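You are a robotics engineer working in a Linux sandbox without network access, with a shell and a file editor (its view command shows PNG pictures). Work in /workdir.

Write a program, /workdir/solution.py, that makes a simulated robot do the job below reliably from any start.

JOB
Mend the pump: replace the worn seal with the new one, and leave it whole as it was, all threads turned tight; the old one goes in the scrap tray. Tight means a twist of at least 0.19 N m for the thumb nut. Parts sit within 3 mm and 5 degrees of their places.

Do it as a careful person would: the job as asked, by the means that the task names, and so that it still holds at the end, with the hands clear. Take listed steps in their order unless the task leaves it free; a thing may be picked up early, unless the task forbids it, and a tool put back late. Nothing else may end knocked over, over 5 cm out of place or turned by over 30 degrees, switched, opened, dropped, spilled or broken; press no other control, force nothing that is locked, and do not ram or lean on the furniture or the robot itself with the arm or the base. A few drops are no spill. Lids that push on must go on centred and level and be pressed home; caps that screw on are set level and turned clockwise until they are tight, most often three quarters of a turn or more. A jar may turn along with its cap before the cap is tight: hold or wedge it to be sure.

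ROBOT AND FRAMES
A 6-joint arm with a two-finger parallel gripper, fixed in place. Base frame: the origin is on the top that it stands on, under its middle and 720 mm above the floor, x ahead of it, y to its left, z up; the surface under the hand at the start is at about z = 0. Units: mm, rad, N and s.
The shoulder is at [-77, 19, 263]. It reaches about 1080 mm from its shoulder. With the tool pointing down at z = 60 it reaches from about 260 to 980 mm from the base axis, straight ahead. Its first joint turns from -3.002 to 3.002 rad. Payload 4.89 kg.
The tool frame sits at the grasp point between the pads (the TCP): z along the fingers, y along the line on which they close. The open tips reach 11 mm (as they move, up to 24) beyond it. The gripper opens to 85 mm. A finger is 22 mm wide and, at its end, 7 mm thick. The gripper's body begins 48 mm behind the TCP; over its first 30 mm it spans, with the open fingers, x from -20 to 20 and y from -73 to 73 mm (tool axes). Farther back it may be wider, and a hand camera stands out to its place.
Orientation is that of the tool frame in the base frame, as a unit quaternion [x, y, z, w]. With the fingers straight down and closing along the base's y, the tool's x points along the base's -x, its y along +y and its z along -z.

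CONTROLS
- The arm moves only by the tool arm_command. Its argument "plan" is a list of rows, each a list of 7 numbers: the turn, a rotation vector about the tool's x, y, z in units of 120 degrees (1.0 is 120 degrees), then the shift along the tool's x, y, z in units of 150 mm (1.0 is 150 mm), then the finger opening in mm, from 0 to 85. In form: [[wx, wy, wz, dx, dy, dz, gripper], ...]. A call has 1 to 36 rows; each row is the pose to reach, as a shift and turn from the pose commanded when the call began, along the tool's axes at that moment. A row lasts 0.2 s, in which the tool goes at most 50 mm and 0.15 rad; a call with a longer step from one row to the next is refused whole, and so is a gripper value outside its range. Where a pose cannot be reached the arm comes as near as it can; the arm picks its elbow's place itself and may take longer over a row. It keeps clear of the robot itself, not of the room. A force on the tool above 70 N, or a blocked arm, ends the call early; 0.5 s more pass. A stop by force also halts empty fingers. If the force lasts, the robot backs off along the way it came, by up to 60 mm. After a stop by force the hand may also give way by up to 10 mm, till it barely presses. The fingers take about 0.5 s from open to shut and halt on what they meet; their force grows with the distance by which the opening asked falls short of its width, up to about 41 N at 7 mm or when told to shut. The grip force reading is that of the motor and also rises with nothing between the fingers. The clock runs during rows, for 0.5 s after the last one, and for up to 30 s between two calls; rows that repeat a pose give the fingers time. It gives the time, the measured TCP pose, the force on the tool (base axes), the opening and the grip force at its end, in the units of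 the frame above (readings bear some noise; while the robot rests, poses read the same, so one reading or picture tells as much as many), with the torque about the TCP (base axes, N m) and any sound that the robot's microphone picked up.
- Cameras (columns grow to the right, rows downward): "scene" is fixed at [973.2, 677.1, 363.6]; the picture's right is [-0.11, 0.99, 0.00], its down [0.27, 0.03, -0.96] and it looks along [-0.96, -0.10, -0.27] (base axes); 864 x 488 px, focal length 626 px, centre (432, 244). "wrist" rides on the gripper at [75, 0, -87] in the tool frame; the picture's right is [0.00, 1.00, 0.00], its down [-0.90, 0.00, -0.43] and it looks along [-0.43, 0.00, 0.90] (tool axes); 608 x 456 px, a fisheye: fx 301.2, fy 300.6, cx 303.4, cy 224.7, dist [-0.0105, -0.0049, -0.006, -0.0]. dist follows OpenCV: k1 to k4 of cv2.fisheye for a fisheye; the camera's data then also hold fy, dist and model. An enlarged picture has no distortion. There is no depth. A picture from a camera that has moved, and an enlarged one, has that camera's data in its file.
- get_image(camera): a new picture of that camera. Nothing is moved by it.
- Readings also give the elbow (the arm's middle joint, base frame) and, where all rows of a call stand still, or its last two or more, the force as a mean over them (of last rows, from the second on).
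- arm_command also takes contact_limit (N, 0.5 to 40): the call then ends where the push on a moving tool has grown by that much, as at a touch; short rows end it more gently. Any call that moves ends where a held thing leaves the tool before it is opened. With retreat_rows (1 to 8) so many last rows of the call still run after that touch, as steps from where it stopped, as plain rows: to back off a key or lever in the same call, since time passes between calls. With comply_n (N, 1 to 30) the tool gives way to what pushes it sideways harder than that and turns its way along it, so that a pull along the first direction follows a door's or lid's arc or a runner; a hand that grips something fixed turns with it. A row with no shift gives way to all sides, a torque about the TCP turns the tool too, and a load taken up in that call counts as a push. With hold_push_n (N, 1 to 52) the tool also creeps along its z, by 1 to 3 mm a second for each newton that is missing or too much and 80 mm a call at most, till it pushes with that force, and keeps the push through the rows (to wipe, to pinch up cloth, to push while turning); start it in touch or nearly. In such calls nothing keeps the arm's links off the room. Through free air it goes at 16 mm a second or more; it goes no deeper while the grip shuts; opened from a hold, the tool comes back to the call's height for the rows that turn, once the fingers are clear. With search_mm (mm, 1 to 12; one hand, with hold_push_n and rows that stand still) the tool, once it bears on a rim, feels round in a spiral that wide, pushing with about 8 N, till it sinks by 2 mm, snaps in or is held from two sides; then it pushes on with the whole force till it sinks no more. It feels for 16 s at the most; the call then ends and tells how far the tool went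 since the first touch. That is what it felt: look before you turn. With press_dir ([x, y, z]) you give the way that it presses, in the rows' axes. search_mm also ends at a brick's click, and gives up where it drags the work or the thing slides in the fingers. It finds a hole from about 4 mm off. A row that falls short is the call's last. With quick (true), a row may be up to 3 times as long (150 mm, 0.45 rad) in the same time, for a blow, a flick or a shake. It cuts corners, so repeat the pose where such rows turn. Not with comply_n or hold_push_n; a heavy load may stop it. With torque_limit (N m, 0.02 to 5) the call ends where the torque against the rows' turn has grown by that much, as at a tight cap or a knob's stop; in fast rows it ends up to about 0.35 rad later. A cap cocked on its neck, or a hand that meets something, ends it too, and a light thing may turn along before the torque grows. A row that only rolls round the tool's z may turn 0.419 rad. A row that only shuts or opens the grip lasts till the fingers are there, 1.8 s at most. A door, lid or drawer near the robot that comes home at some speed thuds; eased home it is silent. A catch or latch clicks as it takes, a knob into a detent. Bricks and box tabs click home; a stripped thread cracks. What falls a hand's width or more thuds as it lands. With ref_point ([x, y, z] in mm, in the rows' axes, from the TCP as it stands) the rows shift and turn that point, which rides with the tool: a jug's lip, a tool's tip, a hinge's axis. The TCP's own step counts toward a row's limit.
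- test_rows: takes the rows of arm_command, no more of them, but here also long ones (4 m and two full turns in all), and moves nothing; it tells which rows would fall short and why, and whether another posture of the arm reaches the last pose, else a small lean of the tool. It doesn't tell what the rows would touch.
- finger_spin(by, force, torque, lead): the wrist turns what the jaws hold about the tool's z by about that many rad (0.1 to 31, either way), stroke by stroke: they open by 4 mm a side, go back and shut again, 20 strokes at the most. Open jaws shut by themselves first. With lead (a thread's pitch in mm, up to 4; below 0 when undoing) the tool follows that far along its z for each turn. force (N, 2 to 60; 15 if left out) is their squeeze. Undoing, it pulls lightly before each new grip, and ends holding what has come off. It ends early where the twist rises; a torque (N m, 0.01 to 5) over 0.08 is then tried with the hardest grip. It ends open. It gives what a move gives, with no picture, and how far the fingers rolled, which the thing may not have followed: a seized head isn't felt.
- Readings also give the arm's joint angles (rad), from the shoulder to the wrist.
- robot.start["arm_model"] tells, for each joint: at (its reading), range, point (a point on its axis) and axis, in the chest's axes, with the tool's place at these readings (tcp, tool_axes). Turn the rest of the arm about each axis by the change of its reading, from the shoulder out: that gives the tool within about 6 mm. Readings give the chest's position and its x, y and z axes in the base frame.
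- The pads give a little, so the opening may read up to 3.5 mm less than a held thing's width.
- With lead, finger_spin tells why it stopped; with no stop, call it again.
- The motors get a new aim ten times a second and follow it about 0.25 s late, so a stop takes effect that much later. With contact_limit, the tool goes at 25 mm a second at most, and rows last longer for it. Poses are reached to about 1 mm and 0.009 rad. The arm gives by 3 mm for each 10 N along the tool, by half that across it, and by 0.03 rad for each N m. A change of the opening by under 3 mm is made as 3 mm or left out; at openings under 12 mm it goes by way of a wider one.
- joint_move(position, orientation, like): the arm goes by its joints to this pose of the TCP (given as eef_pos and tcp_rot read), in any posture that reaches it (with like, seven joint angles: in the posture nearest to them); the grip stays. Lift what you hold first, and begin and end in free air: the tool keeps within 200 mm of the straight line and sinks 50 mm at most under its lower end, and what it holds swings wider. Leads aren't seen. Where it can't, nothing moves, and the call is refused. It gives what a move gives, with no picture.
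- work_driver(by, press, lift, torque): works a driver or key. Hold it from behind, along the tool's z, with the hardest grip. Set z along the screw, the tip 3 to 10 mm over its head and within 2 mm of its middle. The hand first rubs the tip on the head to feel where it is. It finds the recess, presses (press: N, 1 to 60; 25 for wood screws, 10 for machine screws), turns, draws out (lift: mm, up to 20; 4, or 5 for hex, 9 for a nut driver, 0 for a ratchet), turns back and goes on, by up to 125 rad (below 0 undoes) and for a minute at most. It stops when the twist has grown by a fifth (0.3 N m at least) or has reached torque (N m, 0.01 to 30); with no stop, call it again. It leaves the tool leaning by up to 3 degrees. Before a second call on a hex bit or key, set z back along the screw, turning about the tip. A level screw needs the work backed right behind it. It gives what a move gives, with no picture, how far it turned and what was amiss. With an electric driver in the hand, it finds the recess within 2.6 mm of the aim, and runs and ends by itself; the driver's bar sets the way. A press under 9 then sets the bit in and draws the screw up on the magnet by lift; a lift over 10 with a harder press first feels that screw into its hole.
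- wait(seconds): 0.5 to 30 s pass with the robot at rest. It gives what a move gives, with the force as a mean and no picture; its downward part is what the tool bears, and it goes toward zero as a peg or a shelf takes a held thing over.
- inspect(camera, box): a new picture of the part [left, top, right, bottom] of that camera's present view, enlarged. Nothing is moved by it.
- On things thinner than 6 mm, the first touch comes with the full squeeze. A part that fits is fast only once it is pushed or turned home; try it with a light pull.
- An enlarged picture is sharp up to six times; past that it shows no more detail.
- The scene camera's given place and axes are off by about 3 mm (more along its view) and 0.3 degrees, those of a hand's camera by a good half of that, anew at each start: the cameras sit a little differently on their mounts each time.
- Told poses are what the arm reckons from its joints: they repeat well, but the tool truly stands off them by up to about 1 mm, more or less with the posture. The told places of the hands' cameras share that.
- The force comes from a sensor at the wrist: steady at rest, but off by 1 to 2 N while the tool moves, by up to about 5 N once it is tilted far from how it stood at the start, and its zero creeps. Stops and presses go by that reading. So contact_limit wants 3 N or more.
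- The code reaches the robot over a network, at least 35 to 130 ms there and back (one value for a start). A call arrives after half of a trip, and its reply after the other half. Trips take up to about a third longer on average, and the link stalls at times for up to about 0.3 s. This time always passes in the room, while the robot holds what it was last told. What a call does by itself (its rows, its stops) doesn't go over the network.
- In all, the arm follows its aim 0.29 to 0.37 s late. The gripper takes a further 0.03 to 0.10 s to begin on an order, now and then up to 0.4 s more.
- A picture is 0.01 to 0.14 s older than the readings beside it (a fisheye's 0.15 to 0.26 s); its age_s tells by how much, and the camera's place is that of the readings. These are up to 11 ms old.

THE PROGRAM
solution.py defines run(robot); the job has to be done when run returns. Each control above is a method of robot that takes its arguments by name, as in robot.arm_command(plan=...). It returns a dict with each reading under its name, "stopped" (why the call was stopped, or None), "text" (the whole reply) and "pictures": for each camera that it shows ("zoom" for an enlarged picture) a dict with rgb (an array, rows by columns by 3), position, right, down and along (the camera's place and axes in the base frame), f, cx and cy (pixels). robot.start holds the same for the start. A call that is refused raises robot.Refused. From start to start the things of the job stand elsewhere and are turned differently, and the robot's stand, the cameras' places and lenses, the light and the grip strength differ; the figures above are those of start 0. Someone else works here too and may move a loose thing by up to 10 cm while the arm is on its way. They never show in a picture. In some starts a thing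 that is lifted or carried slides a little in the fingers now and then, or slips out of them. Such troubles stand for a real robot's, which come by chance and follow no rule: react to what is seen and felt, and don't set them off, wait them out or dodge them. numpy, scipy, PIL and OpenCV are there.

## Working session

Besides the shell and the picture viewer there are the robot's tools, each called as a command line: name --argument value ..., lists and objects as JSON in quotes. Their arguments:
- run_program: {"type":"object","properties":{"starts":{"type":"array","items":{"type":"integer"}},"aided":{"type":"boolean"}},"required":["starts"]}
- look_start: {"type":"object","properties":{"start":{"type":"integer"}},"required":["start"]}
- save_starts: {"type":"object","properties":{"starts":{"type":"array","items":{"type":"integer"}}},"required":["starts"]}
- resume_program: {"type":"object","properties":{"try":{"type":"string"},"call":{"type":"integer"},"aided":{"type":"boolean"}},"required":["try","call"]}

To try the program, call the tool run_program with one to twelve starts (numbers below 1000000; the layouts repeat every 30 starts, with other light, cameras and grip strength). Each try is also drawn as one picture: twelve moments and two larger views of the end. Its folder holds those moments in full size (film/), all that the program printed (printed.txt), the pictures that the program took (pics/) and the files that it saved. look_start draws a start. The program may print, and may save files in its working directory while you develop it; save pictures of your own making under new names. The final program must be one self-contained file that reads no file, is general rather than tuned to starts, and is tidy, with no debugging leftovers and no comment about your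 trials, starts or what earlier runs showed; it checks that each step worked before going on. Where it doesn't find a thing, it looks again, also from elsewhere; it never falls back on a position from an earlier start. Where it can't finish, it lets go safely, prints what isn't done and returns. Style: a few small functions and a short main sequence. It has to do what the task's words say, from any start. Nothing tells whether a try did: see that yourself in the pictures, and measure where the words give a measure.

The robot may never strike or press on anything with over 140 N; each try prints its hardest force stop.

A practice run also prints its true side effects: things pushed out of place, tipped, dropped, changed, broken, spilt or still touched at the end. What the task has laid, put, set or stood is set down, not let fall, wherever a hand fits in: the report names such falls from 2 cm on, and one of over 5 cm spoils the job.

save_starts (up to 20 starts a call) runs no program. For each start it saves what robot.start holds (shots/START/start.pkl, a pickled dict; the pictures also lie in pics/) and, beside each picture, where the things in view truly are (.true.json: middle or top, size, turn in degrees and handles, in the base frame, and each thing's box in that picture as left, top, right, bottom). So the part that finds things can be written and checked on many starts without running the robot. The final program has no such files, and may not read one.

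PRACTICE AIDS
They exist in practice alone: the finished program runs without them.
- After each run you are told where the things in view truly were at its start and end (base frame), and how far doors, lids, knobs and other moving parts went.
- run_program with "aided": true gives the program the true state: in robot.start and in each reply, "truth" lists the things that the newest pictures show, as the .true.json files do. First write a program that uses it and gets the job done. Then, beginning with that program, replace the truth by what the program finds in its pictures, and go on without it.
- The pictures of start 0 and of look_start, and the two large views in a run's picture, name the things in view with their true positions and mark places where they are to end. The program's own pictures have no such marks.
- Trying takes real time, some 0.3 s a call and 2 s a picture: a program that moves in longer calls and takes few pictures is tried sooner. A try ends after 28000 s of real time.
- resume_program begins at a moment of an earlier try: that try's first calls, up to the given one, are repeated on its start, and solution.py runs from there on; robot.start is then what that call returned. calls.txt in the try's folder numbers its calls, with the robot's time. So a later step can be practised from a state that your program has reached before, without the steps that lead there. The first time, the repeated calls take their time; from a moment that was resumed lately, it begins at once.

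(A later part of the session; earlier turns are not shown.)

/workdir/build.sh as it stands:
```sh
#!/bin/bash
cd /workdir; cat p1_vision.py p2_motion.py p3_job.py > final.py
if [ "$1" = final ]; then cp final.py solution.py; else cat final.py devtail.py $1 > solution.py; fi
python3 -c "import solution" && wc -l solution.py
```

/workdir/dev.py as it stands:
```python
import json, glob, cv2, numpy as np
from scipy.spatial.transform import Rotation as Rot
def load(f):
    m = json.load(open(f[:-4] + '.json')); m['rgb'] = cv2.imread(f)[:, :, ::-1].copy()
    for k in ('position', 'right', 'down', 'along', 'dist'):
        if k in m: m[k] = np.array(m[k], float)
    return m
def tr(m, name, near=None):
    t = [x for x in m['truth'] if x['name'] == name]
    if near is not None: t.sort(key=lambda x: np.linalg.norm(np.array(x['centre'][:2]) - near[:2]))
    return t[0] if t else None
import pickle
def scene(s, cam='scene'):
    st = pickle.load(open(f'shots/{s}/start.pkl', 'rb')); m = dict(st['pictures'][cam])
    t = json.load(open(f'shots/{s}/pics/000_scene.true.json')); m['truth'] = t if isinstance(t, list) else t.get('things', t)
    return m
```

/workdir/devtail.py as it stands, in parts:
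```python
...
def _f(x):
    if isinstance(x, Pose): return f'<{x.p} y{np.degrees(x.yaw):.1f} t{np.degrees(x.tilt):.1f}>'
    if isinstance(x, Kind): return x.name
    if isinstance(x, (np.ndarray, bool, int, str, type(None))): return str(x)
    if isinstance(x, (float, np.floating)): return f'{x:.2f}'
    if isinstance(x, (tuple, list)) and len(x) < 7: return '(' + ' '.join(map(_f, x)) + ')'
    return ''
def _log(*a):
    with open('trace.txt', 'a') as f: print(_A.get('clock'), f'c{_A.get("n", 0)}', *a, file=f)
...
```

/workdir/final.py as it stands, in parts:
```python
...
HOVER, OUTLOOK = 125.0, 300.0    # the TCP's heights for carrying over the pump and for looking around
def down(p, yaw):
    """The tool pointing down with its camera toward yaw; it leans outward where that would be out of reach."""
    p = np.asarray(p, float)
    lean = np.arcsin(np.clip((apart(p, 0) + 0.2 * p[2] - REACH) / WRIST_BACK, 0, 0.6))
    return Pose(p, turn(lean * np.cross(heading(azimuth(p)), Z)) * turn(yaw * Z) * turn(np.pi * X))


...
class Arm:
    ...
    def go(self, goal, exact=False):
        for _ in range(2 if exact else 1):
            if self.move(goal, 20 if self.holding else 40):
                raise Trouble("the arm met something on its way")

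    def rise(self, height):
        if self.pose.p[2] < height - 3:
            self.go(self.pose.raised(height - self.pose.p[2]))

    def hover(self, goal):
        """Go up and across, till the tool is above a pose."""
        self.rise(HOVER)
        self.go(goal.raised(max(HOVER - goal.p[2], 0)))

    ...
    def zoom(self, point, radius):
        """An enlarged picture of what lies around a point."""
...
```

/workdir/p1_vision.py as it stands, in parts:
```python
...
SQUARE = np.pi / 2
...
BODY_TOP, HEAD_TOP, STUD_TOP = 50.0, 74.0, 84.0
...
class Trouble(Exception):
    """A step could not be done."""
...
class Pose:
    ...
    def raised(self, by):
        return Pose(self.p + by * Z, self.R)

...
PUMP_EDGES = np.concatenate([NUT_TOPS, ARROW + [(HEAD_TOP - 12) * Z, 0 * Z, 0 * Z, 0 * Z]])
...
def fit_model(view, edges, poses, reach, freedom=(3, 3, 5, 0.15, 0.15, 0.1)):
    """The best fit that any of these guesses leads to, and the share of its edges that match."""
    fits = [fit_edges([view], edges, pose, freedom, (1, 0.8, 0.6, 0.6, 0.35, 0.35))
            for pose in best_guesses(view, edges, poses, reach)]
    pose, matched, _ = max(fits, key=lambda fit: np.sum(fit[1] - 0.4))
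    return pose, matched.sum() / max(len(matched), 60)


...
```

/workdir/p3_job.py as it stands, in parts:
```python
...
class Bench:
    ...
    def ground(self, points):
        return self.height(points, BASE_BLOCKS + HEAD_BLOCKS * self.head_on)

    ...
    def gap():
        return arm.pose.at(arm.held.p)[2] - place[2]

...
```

```bash
cd /workdir && cat p2_motion.py
```

```text
# ---------------------------------------------------------------- the arm

WRIST_END = 2.8         # the wrist rolls between this angle and its negative
WRIST_BACK, REACH = 240.0, 945.0    # the wrist's distance behind the TCP, and at most from the base's axis
HOVER, OUTLOOK = 125.0, 300.0    # the TCP's heights for carrying over the pump and for looking around


def down(p, yaw):
    """The tool pointing down with its camera toward yaw; it leans outward where that would be out of reach."""
    p = np.asarray(p, float)
    lean = np.arcsin(np.clip((apart(p, 0) + 0.2 * p[2] - REACH) / WRIST_BACK, 0, 0.6))
    return Pose(p, turn(lean * np.cross(heading(azimuth(p)), Z)) * turn(yaw * Z) * turn(np.pi * X))


def hand_outline(opening):
    """Points on the fingers, the gripper and its camera, in the tool's frame."""
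    pad, tip = opening / 2, np.interp(opening, [25, 35, 50, 76, 85], [24, 23, 21, 14.5, 11])
    slices = [(0, 11, pad + 7, tip), (0, 11, pad + 13, tip - 20), (0, 14, pad + 27, -20), (0, 20, 73, -50),
              (18, 74, 22, -78), (25, 78, 40, -105), (0, 45, 45, -150)]
    return np.concatenate([outline(rectangle(x, y), z, step=5)[:, 0] + middle * X for middle, x, y, z in slices])


class Arm:
    """Moves, grips and pictures.  While it holds a part, each move checks that the part is still there."""

    def __init__(self, robot):
        self.robot, self.opening = robot, 85.0
        self.holding = self.held = None     # the kind of part in the fingers, and its pose in the tool's frame
        self.note(robot.start)
        self.lens = robot.start["pictures"]["wrist"]
        self.mount = self.pose.inv() * View(self.lens).camera

    def note(self, reply):
        self.pose = Pose(np.array(reply["eef_pos"], float), Rot.from_quat(reply["tcp_rot"]))
        self.wrist, self.width = reply["joint angles"][-1], reply["gripper_width"]
        self.twist = reply["ft_torque"][2]
        return reply

    def send(self, rows, **limits):
        """Run rows of (turn, shift).  Tells whether the call was stopped."""
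        plan = [[float(v) for v in (*w / np.radians(120), *d / 150, self.opening)] for w, d in rows]
        stopped = self.note(self.robot.arm_command(plan=plan, **limits))["stopped"]
        if self.holding and self.width < 5:
            kind, self.holding = self.holding, None
            raise Astray(f"the {kind.name} is not in the fingers")
        return bool(stopped)

    def move(self, goal, step, **limits):
        """Go straight to a pose, rolling the way that the wrist allows.  Tells whether it was stopped."""
        for _ in range(20):
            coming = self.wrist + wrap(azimuth(goal.p) - azimuth(self.pose.p))
            roll = wrap(coming + self.pose.yaw - goal.yaw) - coming
            lean = (self.pose.R.inv() * goal.R * turn(-roll * Z)).as_rotvec()
            roll = np.clip(coming + roll, -2.95, 2.95) - coming
            shift = self.pose.inv().at(goal.p)
            count = int(max(np.linalg.norm(shift) / step, (abs(roll) + np.linalg.norm(lean)) / 0.14)) + 1
            shares = np.minimum(np.arange(1, min(count + 1, 20) + 1) / count, 1)
            if self.send([((turn(s * lean) * turn(s * roll * Z)).as_rotvec(), s * shift) for s in shares], **limits):
                return True
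            if shares[-1] == 1:
                break
        if np.linalg.norm(goal.p - self.pose.p) > 12:
            raise Trouble("a place is out of reach")
        return False

    def go(self, goal, exact=False):
        for _ in range(2 if exact else 1):
            if self.move(goal, 20 if self.holding else 40):
                raise Trouble("the arm met something on its way")

    def rise(self, height):
        if self.pose.p[2] < height - 3:
            self.go(self.pose.raised(height - self.pose.p[2]))

    def hover(self, goal):
        """Go up and across, till the tool is above a pose."""
        self.rise(HOVER)
        self.go(goal.raised(max(HOVER - goal.p[2], 0)))

    def touch(self, goal, step=2):
        """Creep toward a pose.  Tells whether something stopped the tool."""
        return self.move(goal, step, contact_limit=5)

    def grip(self, opening, kind=None):
        self.opening, self.holding = opening, kind
        self.send([(0 * Z, 0 * Z)])

    def roll(self, angle, lead=0.0, step=0.4, about=0 * Z, **limits):
        """Roll about a line along the tool through this point of it, following a thread with that lead."""
        angles = np.linspace(0, angle, int(abs(angle) / step) + 2)[1:]
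        return self.send([(a * Z, about - turn(a * Z).apply(about) + a / (2 * np.pi) * lead * Z) for a in angles], **limits)

    def look(self):
        reply = self.robot.get_image(camera="wrist")
        return View(reply["pictures"]["wrist"], self.pose * self.mount)

    def zoom(self, point, radius):
        """An enlarged picture of what lies around a point."""
        self.note(self.robot.wait(seconds=0.5))
        whole = View(self.lens, self.pose * self.mount)
        size = whole.rgb.shape[1::-1]
        half = np.clip(radius * whole.pixels_per_mm(point), size[0] / 12, min(size) / 2)
        middle = np.clip(whole.project(point), half, size - half)
        reply = self.robot.inspect(camera="wrist", box=[int(v) for v in (*middle - half, *middle + half)])
        return View(reply["pictures"]["zoom"], self.pose * self.mount)
```

```bash
cd /workdir && cat p3_job.py; cat devtail.py
```

```text
# ---------------------------------------------------------------- finding things

# Blocks in the pump's frame, mirrored in x: middle x, half length, half width, top.
BASE_BLOCKS = [(0, 75, 50, 10), (0, 40, 23, BODY_TOP)]
HEAD_BLOCKS = [(0, 38, 18, HEAD_TOP)]
PIN_BLOCKS = [(0, 5, 5, PLUNGER_TOP), (STUD_X, 3, 3, STUD_TOP)]
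FITTING_BLOCKS = [(0, 8, 27, 70), (STUD_X, 13, 13, HEAD_TOP + 15)]
# Where the camera goes to look around, in the pump's frame.
OUTLOOKS = [(0, -150), (0, 30), (-180, -60), (180, -60), (-150, -240), (150, -240)]


def search_views(arm):
    """The scene camera's picture, then the hand camera's from places round the base."""
    yield View(arm.robot.get_image(camera="scene")["pictures"]["scene"])
    start = azimuth(arm.pose.p)
    for swing in (0, -0.5, 0.5, 0):
        arm.go(down(450 * heading(start + swing) + (OUTLOOK + 50) * Z, start + swing + np.pi))
        yield arm.look()
        yield View(arm.robot.get_image(camera="scene")["pictures"]["scene"])


def find_pump(arm):
    """The pump's pose to a few mm, checked from above."""
    arm.rise(OUTLOOK + 30)
    for view in search_views(arm):
        guess = spot_pump(view)
        if guess:
            arm.go(down(guess.p + (OUTLOOK + 30) * Z, azimuth(guess.p) + np.pi))
            guess = spot_pump(arm.look()) or guess
            poses = [level(guess.p, guess.yaw + flip + off) for flip in (0, np.pi) for off in np.arange(-0.2, 0.21, 0.04)]
            pose, share = fit_model(arm.zoom(guess.p + STUD_TOP * Z, 65), PUMP_EDGES, poses, 14, (4, 4, 5, 0, 0, 0.05))
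            if share > 0.55:
                return level([*pose.p[:2], 0], pose.yaw)
    raise Trouble("the pump was not found")


def calibrate(arm, pump):
    """Look at the pump from two sides: that fixes both its pose and the camera's place on the hand."""
    for off in (0, 0.5, -0.5):
        views = []
        for side in (np.pi / 2, -np.pi / 2):
            arm.go(down(pump.p + (HOVER + 10) * Z, pump.yaw + side + off), exact=True)
            views.append(arm.zoom(pump.p + STUD_TOP * Z, 62))
        pose, matched, offset = fit_edges(views, PUMP_EDGES, pump, (3, 3, 0, 0, 0, 0.03),
                                          (4, 3, 3, 2, 1.5, 1, 0.6, 0.6, 0.35, 0.35), mount_error=2.0)
        if matched.mean() > 0.65:
            arm.mount = arm.mount * Pose(offset)
            return pose
    raise Trouble("the pump could not be measured")


class Bench:
    """What stands where, as far as it has been seen."""

    def __init__(self, arm):
        self.arm = arm
        self.pump = calibrate(arm, find_pump(arm))
        self.front = self.pump.yaw - np.pi / 2
        self.studs = self.pump.at([-STUD_X * X, STUD_X * X])
        self.cells = self.pump.at(grid(np.arange(-420, 420, CELL), np.arange(-330, 170, CELL)))
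        self.head_on = True
        self.overview = self.bare = self.tray = self.left = None
        self.fitted, self.blocked = [], []

    def height(self, points, blocks, margin=0.0):
        x, y, _ = np.moveaxis(abs(self.pump.inv().at(points)), -1, 0)
        return np.max([top * (abs(x - middle) < long + margin) * (y < wide + margin)
                       for middle, long, wide, top in blocks], 0)

    def ground(self, points):
        return self.height(points, BASE_BLOCKS + HEAD_BLOCKS * self.head_on)

    def look_from(self, x, y):
        """Put the camera high over this place of the pump's frame, keeping the hand well before the leaflet."""
        self.arm.rise(HOVER)
        self.arm.opening = 85
        self.arm.go(down(self.pump.at([x, min(y + self.arm.mount.p[0], 110), OUTLOOK]), self.front))

    def views(self):
        for number, place in enumerate(OUTLOOKS):
            self.look_from(*place)
            view = self.arm.look()
            if number == 0:
                self.overview, self.bare = view, view.bare()
            yield view

    def blobs(self, view, kind):
        """The middles of the patches that have this part's colour and about its size."""
        cells = self.cells + (self.ground(self.cells) + kind.half)[..., None] * Z
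        depth = view.patches(kind.colour, cells)
        least = 3 if kind is HEAD else 4.5
        peaks, count = ndimage.label((depth == ndimage.maximum_filter(depth, 11)) & (depth > least) & (depth < 20))
        return [cells[peaks == k + 1].mean(0) for k in range(count)]

    def measure(self, kind, point):
        """The pose of the part at about this point, or None if it is not there."""
        reach = 5 + kind.radius / 4
        view = self.arm.zoom(point, kind.radius + reach + 12)
        pose, share = fit_model(view, kind.edges, attitudes(kind, point), reach)
        if share < 0.5:
            return None
        if self.left and apart(pose.p, self.left.p) < 20 and pose.axis @ self.left.axis < -0.8:
            return pose * Pose(0 * Z, turn(np.pi * X))    # its ends were told apart better in the fingers
        return pose

    def find(self, kind, near=None):
        """The part's pose, seen alike from two places, which a drawing of it would not be."""
        for view in self.views():
            points = sorted(self.blobs(view, kind), key=lambda p: apart(p, self.pump.p if near is None else near))
            if near is not None and (kind is HEAD or kind is WORN_SEAL):
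                points.insert(0, near)
            for point in [p for p in points if all(apart(p, taken) > 15 for taken in self.fitted)][:6]:
                first = self.measure(kind, point)
                if first:
                    x, y, _ = self.pump.inv().at(first.p)
                    self.look_from(x + np.copysign(100, x), y)
                    second = self.measure(kind, first.p)
                    if second and np.linalg.norm(second.p - first.p) < 10:
                        return second
        raise Trouble(f"the {kind.name} was not found")

    def spot_tray(self, view):
        """The middle of the scrap tray's floor, or None if it is not in view."""
        depth = view.patches("red", self.cells + 14 * Z)
        return self.cells[depth > 0.8 * depth.max()].mean(0) + 4 * Z if depth.max() > 28 else None

    def find_tray(self):
        for view in self.views():
            self.tray = self.spot_tray(view)
            if self.tray is not None:
                return self.tray
        raise Trouble("the scrap tray was not found")

    def free_spot(self, kind):
        """Bare bench in front of the pump, with room for the part and the fingers."""
        room = ndimage.distance_transform_edt(self.overview.sample(self.bare, self.cells) > 0.5, CELL)
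        x, y, _ = np.moveaxis(self.pump.inv().at(self.cells), -1, 0)
        cost = np.hypot(x, y + 130) + 10 * np.maximum(kind.opening / 2 + 32 - room, 0)
        cost[(y > -105) | (y < -230) | (abs(apart(self.cells, 0) - 630) > 260) | (room < kind.opening / 2 + 10)] = np.inf
        if np.isinf(cost.min()):
            raise Trouble(f"there is no room for the {kind.name}")
        return self.cells.reshape(-1, 3)[cost.argmin()]

    def crowding(self, tool, kind, part):
        """How awkward this pose of the hand is: near the pump, the leaflet behind it, other things or the arm's limits."""
        points = tool.at(hand_outline(kind.opening))
        pump = self.height(points, BASE_BLOCKS + PIN_BLOCKS + (HEAD_BLOCKS + FITTING_BLOCKS) * self.head_on, 3)
        leaflet = 2 * (self.pump.inv().at(points)[:, 1] - max(70, self.pump.inv().at(part)[1] + 13))
        low = points[(points[:, 2] < 35) & (apart(points, part) > kind.radius + 25)]
        clutter = np.sum(self.overview.sample(self.bare, low) < 0.5)
        again = sum(apart(tool.p, old.p) < 10 and abs(np.sin(tool.yaw - old.yaw)) < 0.5 for old in self.blocked)
        strained = np.cos(tool.yaw - azimuth(tool.p)) > 0.85 or not 400 < apart(tool.at(-WRIST_BACK * Z), 0) < REACH
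        return (0.2 * np.clip(np.maximum(pump, leaflet) - points[:, 2], 0, 10).sum() + 0.5 * clutter
                + 20 * (again + strained) - np.cos(tool.yaw - self.front))


# ---------------------------------------------------------------- handling parts

def grasps(bench, kind, part):
    """Tool poses that would grip a part, each with its awkwardness.

    A round part that is not upright is gripped across its level diameter, if possible by a hand that leans
    toward its top, so that leaning the other way turns it over."""
    lean = min(part.tilt / 2, np.pi / 4) * (part.tilt > 0.2 and kind in (NUT, NEW_SEAL))
    if kind is HEAD:
        yaws = [part.yaw - SQUARE, part.yaw + SQUARE]
    elif np.sin(part.tilt) < 0.2:
        yaws = bench.front + np.arange(12) * np.pi / 6
    else:
        yaws = [azimuth(part.axis), azimuth(-part.axis)]
    foot = part.p[2] - kind.half * abs(np.cos(part.tilt)) - kind.radius * np.sin(part.tilt)
    for yaw in yaws:
        for angle in {0.0, lean, -lean}:
            tool = down(part.p, yaw) * Pose(0 * Z, turn(angle * Y)) * Pose((4 * abs(angle) - kind.grip) * Z)
            tips = tool.at(hand_outline(2 * kind.radius))[:, 2].min()
            tool = tool.raised(max(max(foot, bench.ground(part.p)) + 1 - tips, 0))
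            yield tool, bench.crowding(tool, kind, part.p) - 10 * (tool.inv() * part).tilt


def choose_grasp(bench, kind, part):
    view = bench.arm.look()
    bare = view.bare()
    across = np.arange(kind.radius + 5, kind.opening / 2 + 10)
    pads = grid(np.arange(-12, 13), np.append(across, -across), kind.grip)
    return min(grasps(bench, kind, part), key=lambda g: g[1] - 30 * view.sample(bare, g[0].at(pads)).mean())[0]


def grip_on(bench, kind, part):
    arm = bench.arm
    tool = choose_grasp(bench, kind, part)
    arm.opening = kind.opening
    arm.hover(tool)
    arm.go(tool.raised(25), exact=True)
    if arm.touch(tool) and arm.pose.p[2] > tool.p[2] + 3:
        bench.blocked.append(tool)
        raise Astray(f"the fingers met something beside the {kind.name}")
    arm.grip(0, kind)


def lift(arm):
    """Draw the gripped part up off whatever pins it sits on."""
    if arm.move(arm.pose.raised(38), step=5, contact_limit=20):
        kind = arm.holding
        arm.grip(kind.opening)
        raise Astray(f"the {kind.name} is stuck")
    arm.rise(HOVER)


def look_in_hand(arm):
    """Measure how the part sits in the fingers now."""
    kind, was = arm.holding, arm.held
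    view = arm.zoom(arm.pose.at(was.p), kind.radius + 18)
    view.camera = arm.mount
    swings = np.arange(-4, 5) * 0.2
    if kind is not HEAD and abs(was.axis @ (arm.mount.p - was.p)) > 60:     # an end faces the camera: which one?
        swings = np.append(swings, swings + np.pi)
    poses = [Pose(was.p + deeper * Z, turn(swing * Y) * was.R) for deeper in (-4, 0, 4) for swing in swings]
    pose, share = fit_model(view, kind.edges, poses, 8, (3, 1, 4, 0.03, 0.15, 0.02))
    if share < 0.5:
        raise Astray(f"the {kind.name} cannot be made out in the fingers")
    arm.held = pose


def held_lean(arm):
    return np.arctan2(-arm.held.axis[0], -arm.held.axis[2])


def aim(arm, place, yaw):
    """The tool's pose that stands the held part at a place, the head with its front toward yaw.

    The part is to stand upright; if the hand cannot lean that far, on its rim or else upside down."""
    spin = azimuth(arm.held.R.apply(-Y)) if arm.holding is HEAD else 0.0
    lean = held_lean(arm)
    lean -= np.sign(lean) * SQUARE * np.ceil(abs(lean) / SQUARE - 0.6)
    return down(place, yaw) * Pose(arm.held.p, turn(np.clip(lean, -0.8, 0.8) * Y) * turn(spin * Z)).inv()


def release(arm):
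    arm.grip(arm.holding.opening)
    arm.rise(HOVER)


def set_down(bench, floor):
    """Stand the held part on this point of the bench or the tray, so that it is easy to pick up again."""
    arm, kind = bench.arm, bench.arm.holding
    place = floor + kind.half * Z

    def awkwardness(tool):
        return bench.crowding(tool, kind, place) + min(cost for _, cost in grasps(bench, kind, tool * arm.held))

    yaws = [bench.front] if kind is HEAD else bench.front + np.arange(12) * np.pi / 6
    tool = min((aim(arm, place, yaw) for yaw in yaws), key=awkwardness)
    arm.hover(tool)
    arm.go(tool.raised(25))
    if not arm.touch(tool.raised(-12)):
        raise Trouble(f"nothing bears the {kind.name}")
    bench.left = arm.pose * arm.held
    release(arm)


def park(bench):
    set_down(bench, bench.free_spot(bench.arm.holding))


def scrap(bench):
    """Lay the held part in the tray, checking from above that the tray still stands there."""
    arm = bench.arm
    for _ in range(3):
        arm.hover(down(bench.tray + HOVER * Z, bench.front))
        seen, expected = bench.spot_tray(arm.look()), bench.tray
        if seen is None:
            break
        bench.tray = seen
        if apart(seen, expected) < 20:
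            return set_down(bench, seen)
    raise Astray("the scrap tray has moved")


def seat(bench, place, yaw, pin_top):
    """Lower the held part over its pins until it bears at its place."""
    arm, kind = bench.arm, bench.arm.holding
    depth = pin_top - (place[2] - kind.half)
    slack = min(depth / 2, 4)

    def gap():
        return arm.pose.at(arm.held.p)[2] - place[2]

    def straight_aim():
        if abs(held_lean(arm)) > 0.15 or abs(arm.held.p[0]) > 5:
            raise Astray(f"the {kind.name} sits askew in the fingers")
        return aim(arm, place, yaw)

    for _ in range(3):
        arm.hover(straight_aim())
        look_in_hand(arm)
        tool = straight_aim()
        arm.go(tool.raised(depth + 5), exact=True)
        arm.touch(tool.raised(-5))
        if gap() > slack:
            arm.send([(0 * Z, 0 * Z)] * 3, hold_push_n=8, search_mm=2.5)
        if -3 < gap() < slack:
            return
        lift(arm)
    raise Astray(f"the {kind.name} does not go on")


# ---------------------------------------------------------------- threads

def regrip(arm, stud, height, wrist):
    """Let go of the nut at this height on its stud, roll the wrist back and grip it again."""
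    arm.grip(NUT.opening - 4)
    arm.roll(wrist - arm.wrist)
    arm.go(down(stud + (height + NUT.grip + 0.5) * Z, arm.pose.yaw))
    arm.grip(0, NUT)


def comes_off(arm):
    return not arm.touch(arm.pose.raised(8), step=1)


def unscrew(bench, stud, height):
    """Turn a nut up its stud, stroke by stroke, until a light pull lifts it."""
    arm = bench.arm
    arm.opening = NUT.opening
    arm.hover(down(stud + HOVER * Z, bench.front))
    arm.go(down(stud + HOVER * Z, bench.front))
    for _ in range(14):
        regrip(arm, stud, min(height, NUT_LOOSE), WRIST_END)
        arm.roll(-WRIST_END - arm.wrist, PITCH)
        height += PITCH * WRIST_END / np.pi
        if height > NUT_LOOSE - 0.5 and comes_off(arm):
            return
    raise Trouble("a thumb nut does not come undone")


def final_twist(arm, stud, height):
    """Twist a nut that has met the head in small steps.  Tells whether it is tight."""
    regrip(arm, stud, height, 0.0)
    most = 0.0
    for _ in range(16):
        arm.roll(0.04)
        most = max(most, arm.twist)
        if most > 0.31:
            break
    return most > 0.24


def screw_on(bench, stud):
    """Set the held nut on its stud, run it down and turn it tight."""
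    arm = bench.arm
    seat(bench, stud + NUT_LOOSE * Z, bench.front, STUD_TOP)
    height, about = NUT_LOOSE, arm.held.p
    for _ in range(12):
        start = arm.wrist
        met = arm.roll(WRIST_END - start, PITCH, 0.4 if height > NUT_TIGHT + 1.3 else 0.17, about, torque_limit=0.1)
        height, about = max(height - PITCH * (arm.wrist - start) / (2 * np.pi), NUT_TIGHT), 0 * Z
        if met and final_twist(arm, stud, height):
            return release(arm)
        regrip(arm, stud, height, -WRIST_END)
    if comes_off(arm):
        raise Astray("the thumb nut has not caught its thread")
    raise Trouble("a thumb nut does not turn tight")


# ---------------------------------------------------------------- the job

def take(bench, kind, part):
    """Pick a part up from where it was seen, unscrewing a nut that is on a stud."""
    arm = bench.arm
    stud = min(bench.studs, key=lambda s: apart(s, part.p))
    if kind is NUT and apart(stud, part.p) < 6:
        unscrew(bench, stud, max(NUT_TIGHT, part.p[2] - 2.5))
        arm.held = Pose((NUT.grip + 0.5) * Z, turn(np.pi * X))
    else:
        part = Pose(np.append(part.p[:2], max(part.p[2], bench.ground(part.p) + kind.half)), part.R)
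        grip_on(bench, kind, part)
        arm.held = arm.pose.inv() * part
    lift(arm)
    look_in_hand(arm)


def put_aside(bench):
    if bench.arm.holding:
        lift(bench.arm)
        park(bench)


def bring(bench, kind, near, deliver, arrived):
    """Take a part and deliver it, again if need be, until it is seen to have arrived.  Gives its place."""
    arm = bench.arm
    for _ in range(20):
        part = bench.find(kind, near)
        if arrived(part):
            return part.p
        try:
            take(bench, kind, part)
            deliver()
        except Astray as astray:
            print(f"Trying again: {astray}.")
            with suppress(Astray):
                put_aside(bench)
        near = np.append(arm.pose.p[:2], bench.ground(arm.pose.p) + kind.half)
    raise Trouble(f"the {kind.name} could not be brought to its place")


def take_off(bench, kind, place):
    return bring(bench, kind, place, lambda: park(bench), lambda part: part.p[2] < 35)


def sits_at(part, place):
    return apart(part.p, place) < 5 and abs(part.p[2] - place[2]) < 4.5 and part.tilt < 0.3


def put_on(bench, kind, near, place, yaw, pin_top):
    def deliver():
        seat(bench, place, yaw, pin_top)
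        release(bench.arm)

    bring(bench, kind, near, deliver,
          lambda part: sits_at(part, place) and (kind is not HEAD or abs(wrap(part.yaw - bench.pump.yaw)) < 0.08))


def scrap_worn_seal(bench, near):
    return bring(bench, WORN_SEAL, near, lambda: scrap(bench),
                 lambda part: apart(part.p, bench.find_tray()) < 50 and part.p[2] < 22)


def check_pump(bench):
    """Both nuts have to stand as low as they did at first, with the arrow between them pointing back."""
    arm, pump = bench.arm, bench.pump
    arm.hover(down(pump.p + (HOVER + 10) * Z, bench.front))
    pose, share = fit_model(arm.zoom(pump.p + STUD_TOP * Z, 62), PUMP_EDGES, [pump], 2, (2, 2, 2, 0, 0.02, 0.02))
    if share < 0.6 or np.linalg.norm(pose.p - pump.p) > 1.5:
        raise Trouble("the pump does not look as it did")


def mend(bench):
    """The steps of the job; each is named once it is done."""
    seal_seat = bench.pump.at((BODY_TOP + NEW_SEAL.half) * Z)
    head_seat = bench.pump.at((BODY_TOP + HEAD.half) * Z)
    nuts = [take_off(bench, NUT, stud + NUT_TIGHT * Z) for stud in bench.studs]
    yield
    bench.head_on = False
    head = take_off(bench, HEAD, head_seat)
    yield
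    scrap_worn_seal(bench, seal_seat)
    yield
    put_on(bench, NEW_SEAL, None, seal_seat, bench.front - np.pi / 2, PLUNGER_TOP)
    yield
    put_on(bench, HEAD, head, head_seat, bench.front, STUD_TOP)
    bench.head_on = True
    yield
    for stud, nut in zip(bench.studs, nuts):
        bring(bench, NUT, nut, lambda: screw_on(bench, stud), lambda part: sits_at(part, stud + NUT_TIGHT * Z))
        bench.fitted.append(stud)
    check_pump(bench)
    yield


def withdraw(arm, bench):
    """Set down what is still held, open the fingers and go up."""
    with suppress(Trouble, arm.robot.Refused):
        if bench:
            put_aside(bench)
    with suppress(Trouble, arm.robot.Refused):
        if arm.holding:
            arm.touch(arm.pose.raised(-arm.pose.p[2]), step=4)
            arm.grip(arm.holding.opening)
        arm.rise(HOVER)
        arm.go(down([*arm.pose.p[:2], OUTLOOK], arm.pose.yaw))


def run(robot):
    arm, bench = Arm(robot), None
    steps = ["nuts off", "head off", "worn seal in the scrap tray", "new seal on", "head on", "nuts on and tight"]
    try:
        bench = Bench(arm)
        for _ in mend(bench):
            steps.pop(0)
        print("The pump is mended.")
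    except (Trouble, robot.Refused) as trouble:
        print(f"Stopped: {trouble}.  Not done: {', '.join(steps)}.")
    finally:
        withdraw(arm, bench)


# ---- dev tracing
np.set_printoptions(precision=1, suppress=True, linewidth=200)
_A = {}
def _f(x):
    if isinstance(x, Pose): return f'<{x.p} y{np.degrees(x.yaw):.1f} t{np.degrees(x.tilt):.1f}>'
    if isinstance(x, Kind): return x.name
    if isinstance(x, (np.ndarray, bool, int, str, type(None))): return str(x)
    if isinstance(x, (float, np.floating)): return f'{x:.2f}'
    if isinstance(x, (tuple, list)) and len(x) < 7: return '(' + ' '.join(map(_f, x)) + ')'
    return ''
def _log(*a):
    with open('trace.txt', 'a') as f: print(_A.get('clock'), f'c{_A.get("n", 0)}', *a, file=f)
def _trace(owner, name, args=True, extra=None):
    fn = owner[name] if isinstance(owner, dict) else getattr(owner, name)
    def g(*a, **k):
        try: r = fn(*a, **k)
        except Trouble as e:
            _log(name, 'RAISED', e); raise
        _log(name, *([_f(x) for x in a] if args else []), '->', _f(r), extra(*a) if extra else ''); return r
    if isinstance(owner, dict): owner[name] = g
    else: setattr(owner, name, g)
_note = Arm.note
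def _n(self, reply):
    _A['clock'] = reply['clock']; _A['arm'] = self; _A['n'] = _A.get('n', -1) + 1
    t = reply.get('text', '')
    if reply.get('stopped') or 'out of reach' in t or 'sound' in t or 'search' in t or 'felt' in t:
        _log('   !', ' | '.join(l[:150] for l in t.split('\n') if not l.startswith(('chest', 'elbow', 'joint', 'mean', 'clock', 'tcp_rot'))))
    return _note(self, reply)
Arm.note = _n
_G = globals()
_trace(_G, 'fit_model', False)
for _k in ('find_pump', 'bring', 'choose_grasp', 'set_down', 'unscrew', 'check_pump', 'grip_on'): _trace(_G, _k)
_trace(_G, 'calibrate', False, lambda a, p: f'mount {a.mount.p}')
_trace(_G, 'look_in_hand', False, lambda a: f'lean {np.degrees(held_lean(a)):.1f} w {a.width}')
_trace(_G, 'seat', True, lambda b, p, *_: f'err {b.arm.pose.at(b.arm.held.p) - p}')
_trace(_G, 'final_twist', True, lambda a, *_: f'twist {a.twist}')
for _k in ('find', 'spot_tray', 'blobs'): _trace(Bench, _k)
```

```bash
cd /workdir && ls shots/2 shots/2/pics && python3 - <<'E'
import json,glob
for s in (2,21,0):
    f=glob.glob(f'shots/{s}/pics/*scene*.true.json')[0]
    d=json.load(open(f))
    L=d if isinstance(d,list) else d.get('things',d)
    print(s)
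    for t in L: print('  ',{k:v for k,v in t.items() if k!='box'})
E
cat t1.py; ls runs
```

```text
shots/2:
pics
start.pkl

shots/2/pics:
000_scene.json
000_scene.png
000_scene.true.json
000_wrist.json
000_wrist.png
000_wrist.true.json
2
   {'name': 'new seal', 'centre': [120.0, 595.0, 14.0], 'size': [22.0, 22.0, 11.0], 'yaw': 104.0, 'tilt': 0, 'foot_top_z': [8.0, 19.0]}
   {'name': 'pump head', 'centre': [233.0, 686.0, 62.0], 'size': [76.0, 52.0, 24.0], 'yaw': 45.0, 'tilt': 0, 'foot_top_z': [50.0, 74.0]}
   {'name': 'thumb nut', 'centre': [214.0, 666.0, 82.0], 'size': [25.0, 25.0, 15.0], 'yaw': 45.0, 'tilt': 0, 'foot_top_z': [74.0, 89.0]}
   {'name': 'thumb nut', 'centre': [253.0, 706.0, 82.0], 'size': [25.0, 25.0, 15.0], 'yaw': 45.0, 'tilt': 0, 'foot_top_z': [74.0, 89.0]}
   {'name': 'scrap', 'top': [403.0, 827.0, 4.0], 'size': [114.0, 84.0], 'yaw': 42.0}
   {'name': 'seal rest', 'centre': [90.0, 576.0, 7.0], 'size': [70.0, 60.0, 14.0], 'yaw': 73.0, 'tilt': 0, 'foot_top_z': [0.0, 14.0]}
   {'name': 'vacuum gauge', 'centre': [-52.0, 344.0, 27.0], 'size': [40.0, 40.0, 37.0], 'yaw': 45.0, 'tilt': 0, 'foot_top_z': [8.0, 45.0]}
   {'name': 'bleed screw', 'centre': [-108.0, 401.0, 23.0], 'size': [25.0, 25.0, 30.0], 'yaw': 45.0, 'tilt': 0, 'foot_top_z': [8.0, 38.0]}
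   {'name': 'green cartridge', 'centre': [-107.0, 313.0, 46.0], 'size': [21.0, 21.0, 73.0], 'yaw': 45.0, 'tilt': 0, 'foot_top_z': [9.0, 82.0]}
   {'name': 'yellow cartridge', 'centre': [-140.0, 345.0, 46.0], 'size': [21.0, 21.0, 73.0], 'yaw': 45.0, 'tilt': 0, 'foot_top_z': [9.0, 82.0]}
   {'name': 'leaflet', 'centre': [105.0, 820.0, 133.0], 'size': [420.0, 193.0, 265.0], 'yaw': 45.0, 'tilt': 0, 'foot_top_z': [0.0, 265.0]}
   {'name': 'blue cartridge', 'centre': [-75.0, 280.0, 46.0], 'size': [21.0, 21.0, 73.0], 'yaw': 45.0, 'tilt': 0, 'foot_top_z': [9.0, 82.0]}
   {'name': 'red cartridge', 'centre': [-173.0, 378.0, 46.0], 'size': [21.0, 21.0, 73.0], 'yaw': 45.0, 'tilt': 0, 'foot_top_z': [9.0, 82.0]}
   {'name': 'fittings holder', 'centre': [-124.0, 329.0, 8.0], 'size': [170.0, 190.0, 16.0], 'yaw': 45.0, 'tilt': 0, 'foot_top_z': [0.0, 16.0]}
   {'name': 'red stopcock', 'centre': [-144.0, 272.0, 23.0], 'size': [13.0, 18.0, 28.0], 'yaw': 45.0, 'tilt': 0, 'foot_top_z': [9.0, 37.0]}
   {'name': 'blue stopcock', 'centre': [-177.0, 304.0, 23.0], 'size': [13.0, 18.0, 28.0], 'yaw': 45.0, 'tilt': 0, 'foot_top_z': [9.0, 37.0]}
21
   {'name': 'new seal', 'centre': [248.0, 532.0, 11.0], 'size': [22.0, 22.0, 11.0], 'yaw': 36.0, 'tilt': 42, 'foot_top_z': [-3.0, 25.0]}
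   {'name': 'pump head', 'centre': [304.0, 757.0, 62.0], 'size': [76.0, 52.0, 24.0], 'yaw': 45.0, 'tilt': 0, 'foot_top_z': [50.0, 74.0]}
   {'name': 'thumb nut', 'centre': [284.0, 737.0, 82.0], 'size': [25.0, 25.0, 15.0], 'yaw': 45.0, 'tilt': 0, 'foot_top_z': [74.0, 89.0]}
   {'name': 'thumb nut', 'centre': [324.0, 776.0, 82.0], 'size': [25.0, 25.0, 15.0], 'yaw': 45.0, 'tilt': 0, 'foot_top_z': [74.0, 89.0]}
   {'name': 'scrap', 'top': [474.0, 898.0, 4.0], 'size': [114.0, 84.0], 'yaw': 42.0}
   {'name': 'seal rest', 'centre': [277.0, 566.0, 7.0], 'size': [70.0, 60.0, 14.0], 'yaw': 76.0, 'tilt': 0, 'foot_top_z': [0.0, 14.0]}
   {'name': 'vacuum gauge', 'centre': [19.0, 415.0, 27.0], 'size': [40.0, 40.0, 37.0], 'yaw': 45.0, 'tilt': 0, 'foot_top_z': [8.0, 45.0]}
0
   {'name': 'new seal', 'centre': [203.0, 595.0, 16.0], 'size': [22.0, 22.0, 11.0], 'yaw': 133.0, 'tilt': 0, 'foot_top_z': [10.0, 21.0]}
   {'name': 'pump head', 'centre': [163.0, 615.0, 62.0], 'size': [76.0, 52.0, 24.0], 'yaw': 45.0, 'tilt': 0, 'foot_top_z': [50.0, 74.0]}
   {'name': 'thumb nut', 'centre': [143.0, 595.0, 82.0], 'size': [25.0, 25.0, 15.0], 'yaw': 45.0, 'tilt': 0, 'foot_top_z': [74.0, 89.0]}
   {'name': 'thumb nut', 'centre': [182.0, 635.0, 82.0], 'size': [25.0, 25.0, 15.0], 'yaw': 45.0, 'tilt': 0, 'foot_top_z': [74.0, 89.0]}
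   {'name': 'scrap', 'top': [332.0, 757.0, 4.0], 'size': [114.0, 84.0], 'yaw': 42.0}
   {'name': 'seal rest', 'centre': [50.0, 445.0, 7.0], 'size': [70.0, 60.0, 14.0], 'yaw': 49.0, 'tilt': 0, 'foot_top_z': [0.0, 14.0]}
   {'name': 'vacuum gauge', 'centre': [-122.0, 274.0, 27.0], 'size': [40.0, 40.0, 37.0], 'yaw': 45.0, 'tilt': 0, 'foot_top_z': [8.0, 45.0]}
   {'name': 'bleed screw', 'centre': [-179.0, 330.0, 23.0], 'size': [25.0, 25.0, 30.0], 'yaw': 45.0, 'tilt': 0, 'foot_top_z': [8.0, 38.0]}
   {'name': 'green cartridge', 'centre': [-178.0, 242.0, 46.0], 'size': [21.0, 21.0, 73.0], 'yaw': 45.0, 'tilt': 0, 'foot_top_z': [9.0, 82.0]}
   {'name': 'yellow cartridge', 'centre': [-211.0, 274.0, 46.0], 'size': [21.0, 21.0, 73.0], 'yaw': 45.0, 'tilt': 0, 'foot_top_z': [9.0, 82.0]}
   {'name': 'blue cartridge', 'centre': [-146.0, 209.0, 46.0], 'size': [21.0, 21.0, 73.0], 'yaw': 45.0, 'tilt': 0, 'foot_top_z': [9.0, 82.0]}
   {'name': 'red cartridge', 'centre': [-243.0, 307.0, 46.0], 'size': [21.0, 21.0, 73.0], 'yaw': 45.0, 'tilt': 0, 'foot_top_z': [9.0, 82.0]}
   {'name': 'fittings holder', 'centre': [-194.0, 258.0, 8.0], 'size': [170.0, 190.0, 16.0], 'yaw': 45.0, 'tilt': 0, 'foot_top_z': [0.0, 16.0]}
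   {'name': 'leaflet', 'centre': [-13.0, 782.0, 133.0], 'size': [420.0, 193.0, 265.0], 'yaw': 49.0, 'tilt': 0, 'foot_top_z': [0.0, 265.0]}
   {'name': 'red stopcock', 'centre': [-215.0, 201.0, 23.0], 'size': [13.0, 18.0, 28.0], 'yaw': 45.0, 'tilt': 0, 'foot_top_z': [9.0, 37.0]}
   {'name': 'blue stopcock', 'centre': [-248.0, 234.0, 23.0], 'size': [13.0, 18.0, 28.0], 'yaw': 45.0, 'tilt': 0, 'foot_top_z': [9.0, 37.0]}
from dev import *
from p1_vision import *
import time, sys
np.set_printoptions(precision=2, suppress=True, linewidth=200)
st = {}
def tool(m): return Pose(np.array(m['tcp']), Rot.from_quat(m['quat']))
for d in sorted(glob.glob('runs/012_start*')):
    s0 = pickle.load(open(f'shots/{d.split("start")[1]}/start.pkl', 'rb'))
    mount = Pose(np.array(s0['eef_pos']), Rot.from_quat(s0['tcp_rot'])).inv() * View(s0['pictures']['wrist']).camera
    ms = [load(d + '/d02_pump_back.png'), load(d + '/d03_pump_front.png')]
    t = tr(ms[0], 'pump head'); g = level([*t['centre'][:2], 0], np.radians(t['yaw']))
    vs = [View(m, tool(m)*mount) for m in ms]
    pump, q, off = fit_edges(vs, PUMP_EDGES, g, [3, 3, 0, 0, 0, .03], (3, 3, 2, 1.5, 1, .6, .6, .35, .35), 2)
    mount = mount * Pose(off)
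    print(d, 'pump', pump.p - g.p, round(np.degrees(pump.yaw), 2), 'q %.2f' % q.mean(), 'mount', mount.p)
    for f in sorted(glob.glob(d + '/d*.png')):
        tag = f.split('/')[-1][4:-4]
        m = load(f); v = View(m, tool(m)*mount)
        kind = NUT if 'nut' in tag else HEAD if 'head' in tag else WORN_SEAL if 'worn' in tag else NEW_SEAL
        if tag.split('_')[-1] in ('off', 'carried', 'up', 'back') and not tag.startswith('pump'):
            v.camera = mount
            gs = [Pose((kind.grip + dz)*Z, turn(np.pi*X)*turn(np.pi/2*Z)) for dz in (-3, 0, 3)]
            p, q = fit_model(v, kind.edges, gs, 5, [3, 3, 4, .15, .15, .02])
            st.setdefault('hand ' + kind.name, []).append([*p.p, *np.degrees(p.axis[:2]), q])
        elif tag.startswith('near') or tag.endswith('_on'):
            t = tr(m, kind.name, tool(m).p); c = np.array(t['centre'], float)
            if tag.endswith('_on'): c[:2] = pump.p[:2]
            c[2] = t['foot_top_z'][0] + kind.half
            p, q = fit_model(v, kind.edges, attitudes(kind, c + [2, -1.5, 0]), 6)
            st.setdefault(tag, []).append([*tool(m).R.inv().apply(p.p - c)[:2], p.p[2] - c[2], *np.degrees(tool(m).R.inv().apply(p.axis)[:2]), q])
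            if tag.startswith('near') and kind is not HEAD:
                o = NUT if kind is NEW_SEAL else NEW_SEAL
                p, q = fit_model(v, o.edges, attitudes(o, c), 6); st.setdefault('cross ' + tag, []).append([0, 0, p.p[2] - c[2], np.degrees(p.tilt), 0, q])
for k, x in st.items():
    x = np.array(x); print(f'{k:22}', len(x), 'med', np.median(x, 0), 'sd', x.std(0), 'q', x[:, -1].min().round(2), x[:, -1].max().round(2))
003_start0
004_start0
005_start0
006_start0
007_start0
008_start0
009_start0
010_start0
011_start0
012_start1
012_start13
012_start19
012_start2
012_start28
012_start4
013_start30
013_start43
013_start51
014_start30
014_start43
014_start51
015_start30
016_start30
017_start30
018_start30
019_start30
020_start30
021_start30
```

```bash
cd /workdir && python3 - <<'E'
s=open('p3_job.py').read()
s=s.replace('''def calibrate(arm, pump):
    """Look at the pump from two sides: that fixes both its pose and the camera's place on the hand."""
    for off in (0, 0.5, -0.5):
        views = []
        for side in (np.pi / 2, -np.pi / 2):
            arm.go(down(pump.p + (HOVER + 10) * Z, pump.yaw + side + off), exact=True)
            views.append(arm.zoom(pump.p + STUD_TOP * Z, 62))
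        pose, matched, offset = fit_edges(views, PUMP_EDGES, pump, (3, 3, 0, 0, 0, 0.03),
                                          (4, 3, 3, 2, 1.5, 1, 0.6, 0.6, 0.35, 0.35), mount_error=2.0)
        if matched.mean() > 0.65:
            arm.mount = arm.mount * Pose(offset)
            return pose
    raise Trouble("the pump could not be measured")
''','''def side_views(arm, pump):
    """Pairs of close pictures of the pump's top, from opposite sides."""
    for off in (0, 0.5, -0.5):
        views = []
        for side in (SQUARE, -SQUARE):
            arm.go(down(pump.p + (HOVER + 10) * Z, pump.yaw + side + off), exact=True)
            views.append(arm.zoom(pump.p + STUD_TOP * Z, 62))
        yield views


def calibrate(arm, pump):
    """Views from two sides fix both the pump's pose and the camera's place on the hand."""
    for views in side_views(arm, pump):
        pose, matched, offset = fit_edges(views, PUMP_EDGES, pump, (3, 3, 0, 0, 0, 0.03), CLOSING_IN, mount_error=2.0)
        if matched.mean() > 0.65:
            arm.mount = arm.mount * Pose(offset)
            return pose
    raise Trouble("the pump could not be measured")
''')
s=s.replace('''OUTLOOKS = [(0, -150), (0, 30), (-180, -60), (180, -60), (-150, -240), (150, -240)]
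''','''OUTLOOKS = [(0, -150), (0, 30), (-180, -60), (180, -60), (-150, -240), (150, -240)]
CLOSING_IN = (4, 3, 3, 2, 1.5, 1, 0.6, 0.6, 0.35, 0.35)     # how far edges are sought in each round of a fit
''')
s=s.replace('''def grasps(bench, kind, part):
''','''def foot(kind, part):
    """The height of a part's lowest point."""
    slant = np.sin(part.tilt)
    return part.p[2] - kind.half * abs(np.cos(part.tilt)) - kind.radius * slant * (slant > 0.2)


def grasps(bench, kind, part):
''')
s=s.replace('''    foot = part.p[2] - kind.half * abs(np.cos(part.tilt)) - kind.radius * np.sin(part.tilt)
''','')
s=s.replace('max(max(foot, bench.ground(part.p)) + 1 - tips, 0)','max(max(foot(kind, part), bench.ground(part.p)) + 1 - tips, 0)')
s=s.replace('''        part = Pose(np.append(part.p[:2], max(part.p[2], bench.ground(part.p) + kind.half)), part.R)
''','''        gap = foot(kind, part) - bench.ground(part.p)
        if gap < (6 if part.tilt > 0.2 else 0):     # heights are what pictures tell worst
            part = part.raised(-gap)
''')
s=s.replace('if -3 < gap() < slack','if -3.5 < gap() < slack')
s=s.replace('''    arm, pump = bench.arm, bench.pump
    arm.hover(down(pump.p + (HOVER + 10) * Z, bench.front))
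    pose, share = fit_model(arm.zoom(pump.p + STUD_TOP * Z, 62), PUMP_EDGES, [pump], 2, (2, 2, 2, 0, 0.02, 0.02))
    if share < 0.6 or np.linalg.norm(pose.p - pump.p) > 1.5:
        raise Trouble("the pump does not look as it did")
''','''    bench.arm.rise(HOVER + 10)
    for views in side_views(bench.arm, bench.pump):
        pose, matched, _ = fit_edges(views, PUMP_EDGES, bench.pump, (2, 2, 3, 0, 0.02, 0.02), CLOSING_IN)
        if matched.mean() > 0.5 and np.linalg.norm(pose.p - bench.pump.p) < 1.5:
            return
    raise Trouble("the pump does not look as it did")
''')
s=s.replace('pump.yaw - np.pi / 2','pump.yaw - SQUARE').replace('bench.front - np.pi / 2','bench.front - SQUARE')
open('p3_job.py','w').write(s)
d=open('devtail.py').read()
if 'fit_edges' not in d:
    d+='''_fe = fit_edges
def fit_edges(views, *a, **k):
    r = _fe(views, *a, **k)
    if len(views) == 2: _log('two views', _f(r[0]), f'{r[1].mean():.2f}')
    return r
'''
open('devtail.py','w').write(d)
E
./build.sh && time python3 t1.py
```

```text
983 solution.py
runs/012_start1 pump [0.37 0.03 0.  ] 45.16 q 0.89 mount [ 74.64  -1.38 -85.18]
runs/012_start13 pump [ 0.24 -0.27 -0.  ] 44.88 q 0.91 mount [ 76.29   0.99 -87.8 ]
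runs/012_start19 pump [-0.27  0.32 -0.  ] -90.2 q 0.87 mount [ 77.33  -0.89 -91.88]
runs/012_start2 pump [ 0.98 -0.65 -0.  ] 44.68 q 0.91 mount [ 77.74  -0.03 -88.5 ]
runs/012_start28 pump [-0.52  1.    0.  ] 45.39 q 0.89 mount [ 74.38  -0.39 -85.36]
runs/012_start4 pump [-0.18 -0.35  0.  ] -45.09 q 0.92 mount [ 73.68  -0.3  -86.73]
hand thumb nut         43 med [-0.16 -0.1  20.05 -0.69  0.08  0.91] sd [1.03 0.71 0.62 0.29 0.65 0.11] q 0.2 0.95
head_on                11 med [-0.14  0.06  0.31  0.23  0.03  0.92] sd [0.32 0.31 0.2  0.21 0.2  0.02] q 0.86 0.94
hand pump head         22 med [-0.04 -0.06  9.8   0.2  -0.08  0.84] sd [0.73 0.12 0.66 0.27 0.22 0.02] q 0.8 0.88
worn_on                6 med [ 0.   -0.02 -0.07  0.4  -0.16  0.79] sd [0.25 0.24 0.12 0.28 0.17 0.02] q 0.77 0.82
hand worn seal         12 med [-0.8  -0.08 20.65  0.44 -0.11  0.86] sd [0.5  0.11 0.41 0.49 0.17 0.06] q 0.78 0.95
near_newseal           7 med [-0.27  0.16 -0.09 -0.44 -0.07  0.97] sd [ 1.62  2.71  1.51 17.23  0.67  0.34] q 0.0 0.98
cross near_newseal     7 med [ 0.    0.   -3.04 39.23  0.    0.44] sd [ 0.    0.    3.72 11.37  0.    0.16] q 0.0 0.5
hand new seal          11 med [-0.56 -0.05 21.02  0.07 -0.06  0.86] sd [1.63 1.11 0.27 0.34 0.19 0.2 ] q 0.21 0.94
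seal_on                5 med [ 0.44  0.12 -0.01 -0.47 -0.1   0.81] sd [0.16 0.19 0.3  0.26 0.21 0.01] q 0.79 0.82
near_pumphead          5 med [-0.13 -0.03  0.3   0.25  0.26  0.92] sd [0.7  0.19 0.17 0.3  0.31 0.02] q 0.88 0.93
near_thumbnut          10 med [ 0.33 -0.    0.42 -1.49 -0.24  0.95] sd [0.7  0.4  0.22 0.15 0.31 0.01] q 0.93 0.96
cross near_thumbnut    10 med [  0.     0.     9.86 168.09   0.     0.4 ] sd [ 0.    0.    5.17 33.65  0.    0.04] q 0.37 0.49
real	0m51.078s
user	0m47.583s
sys	0m1.721s
```

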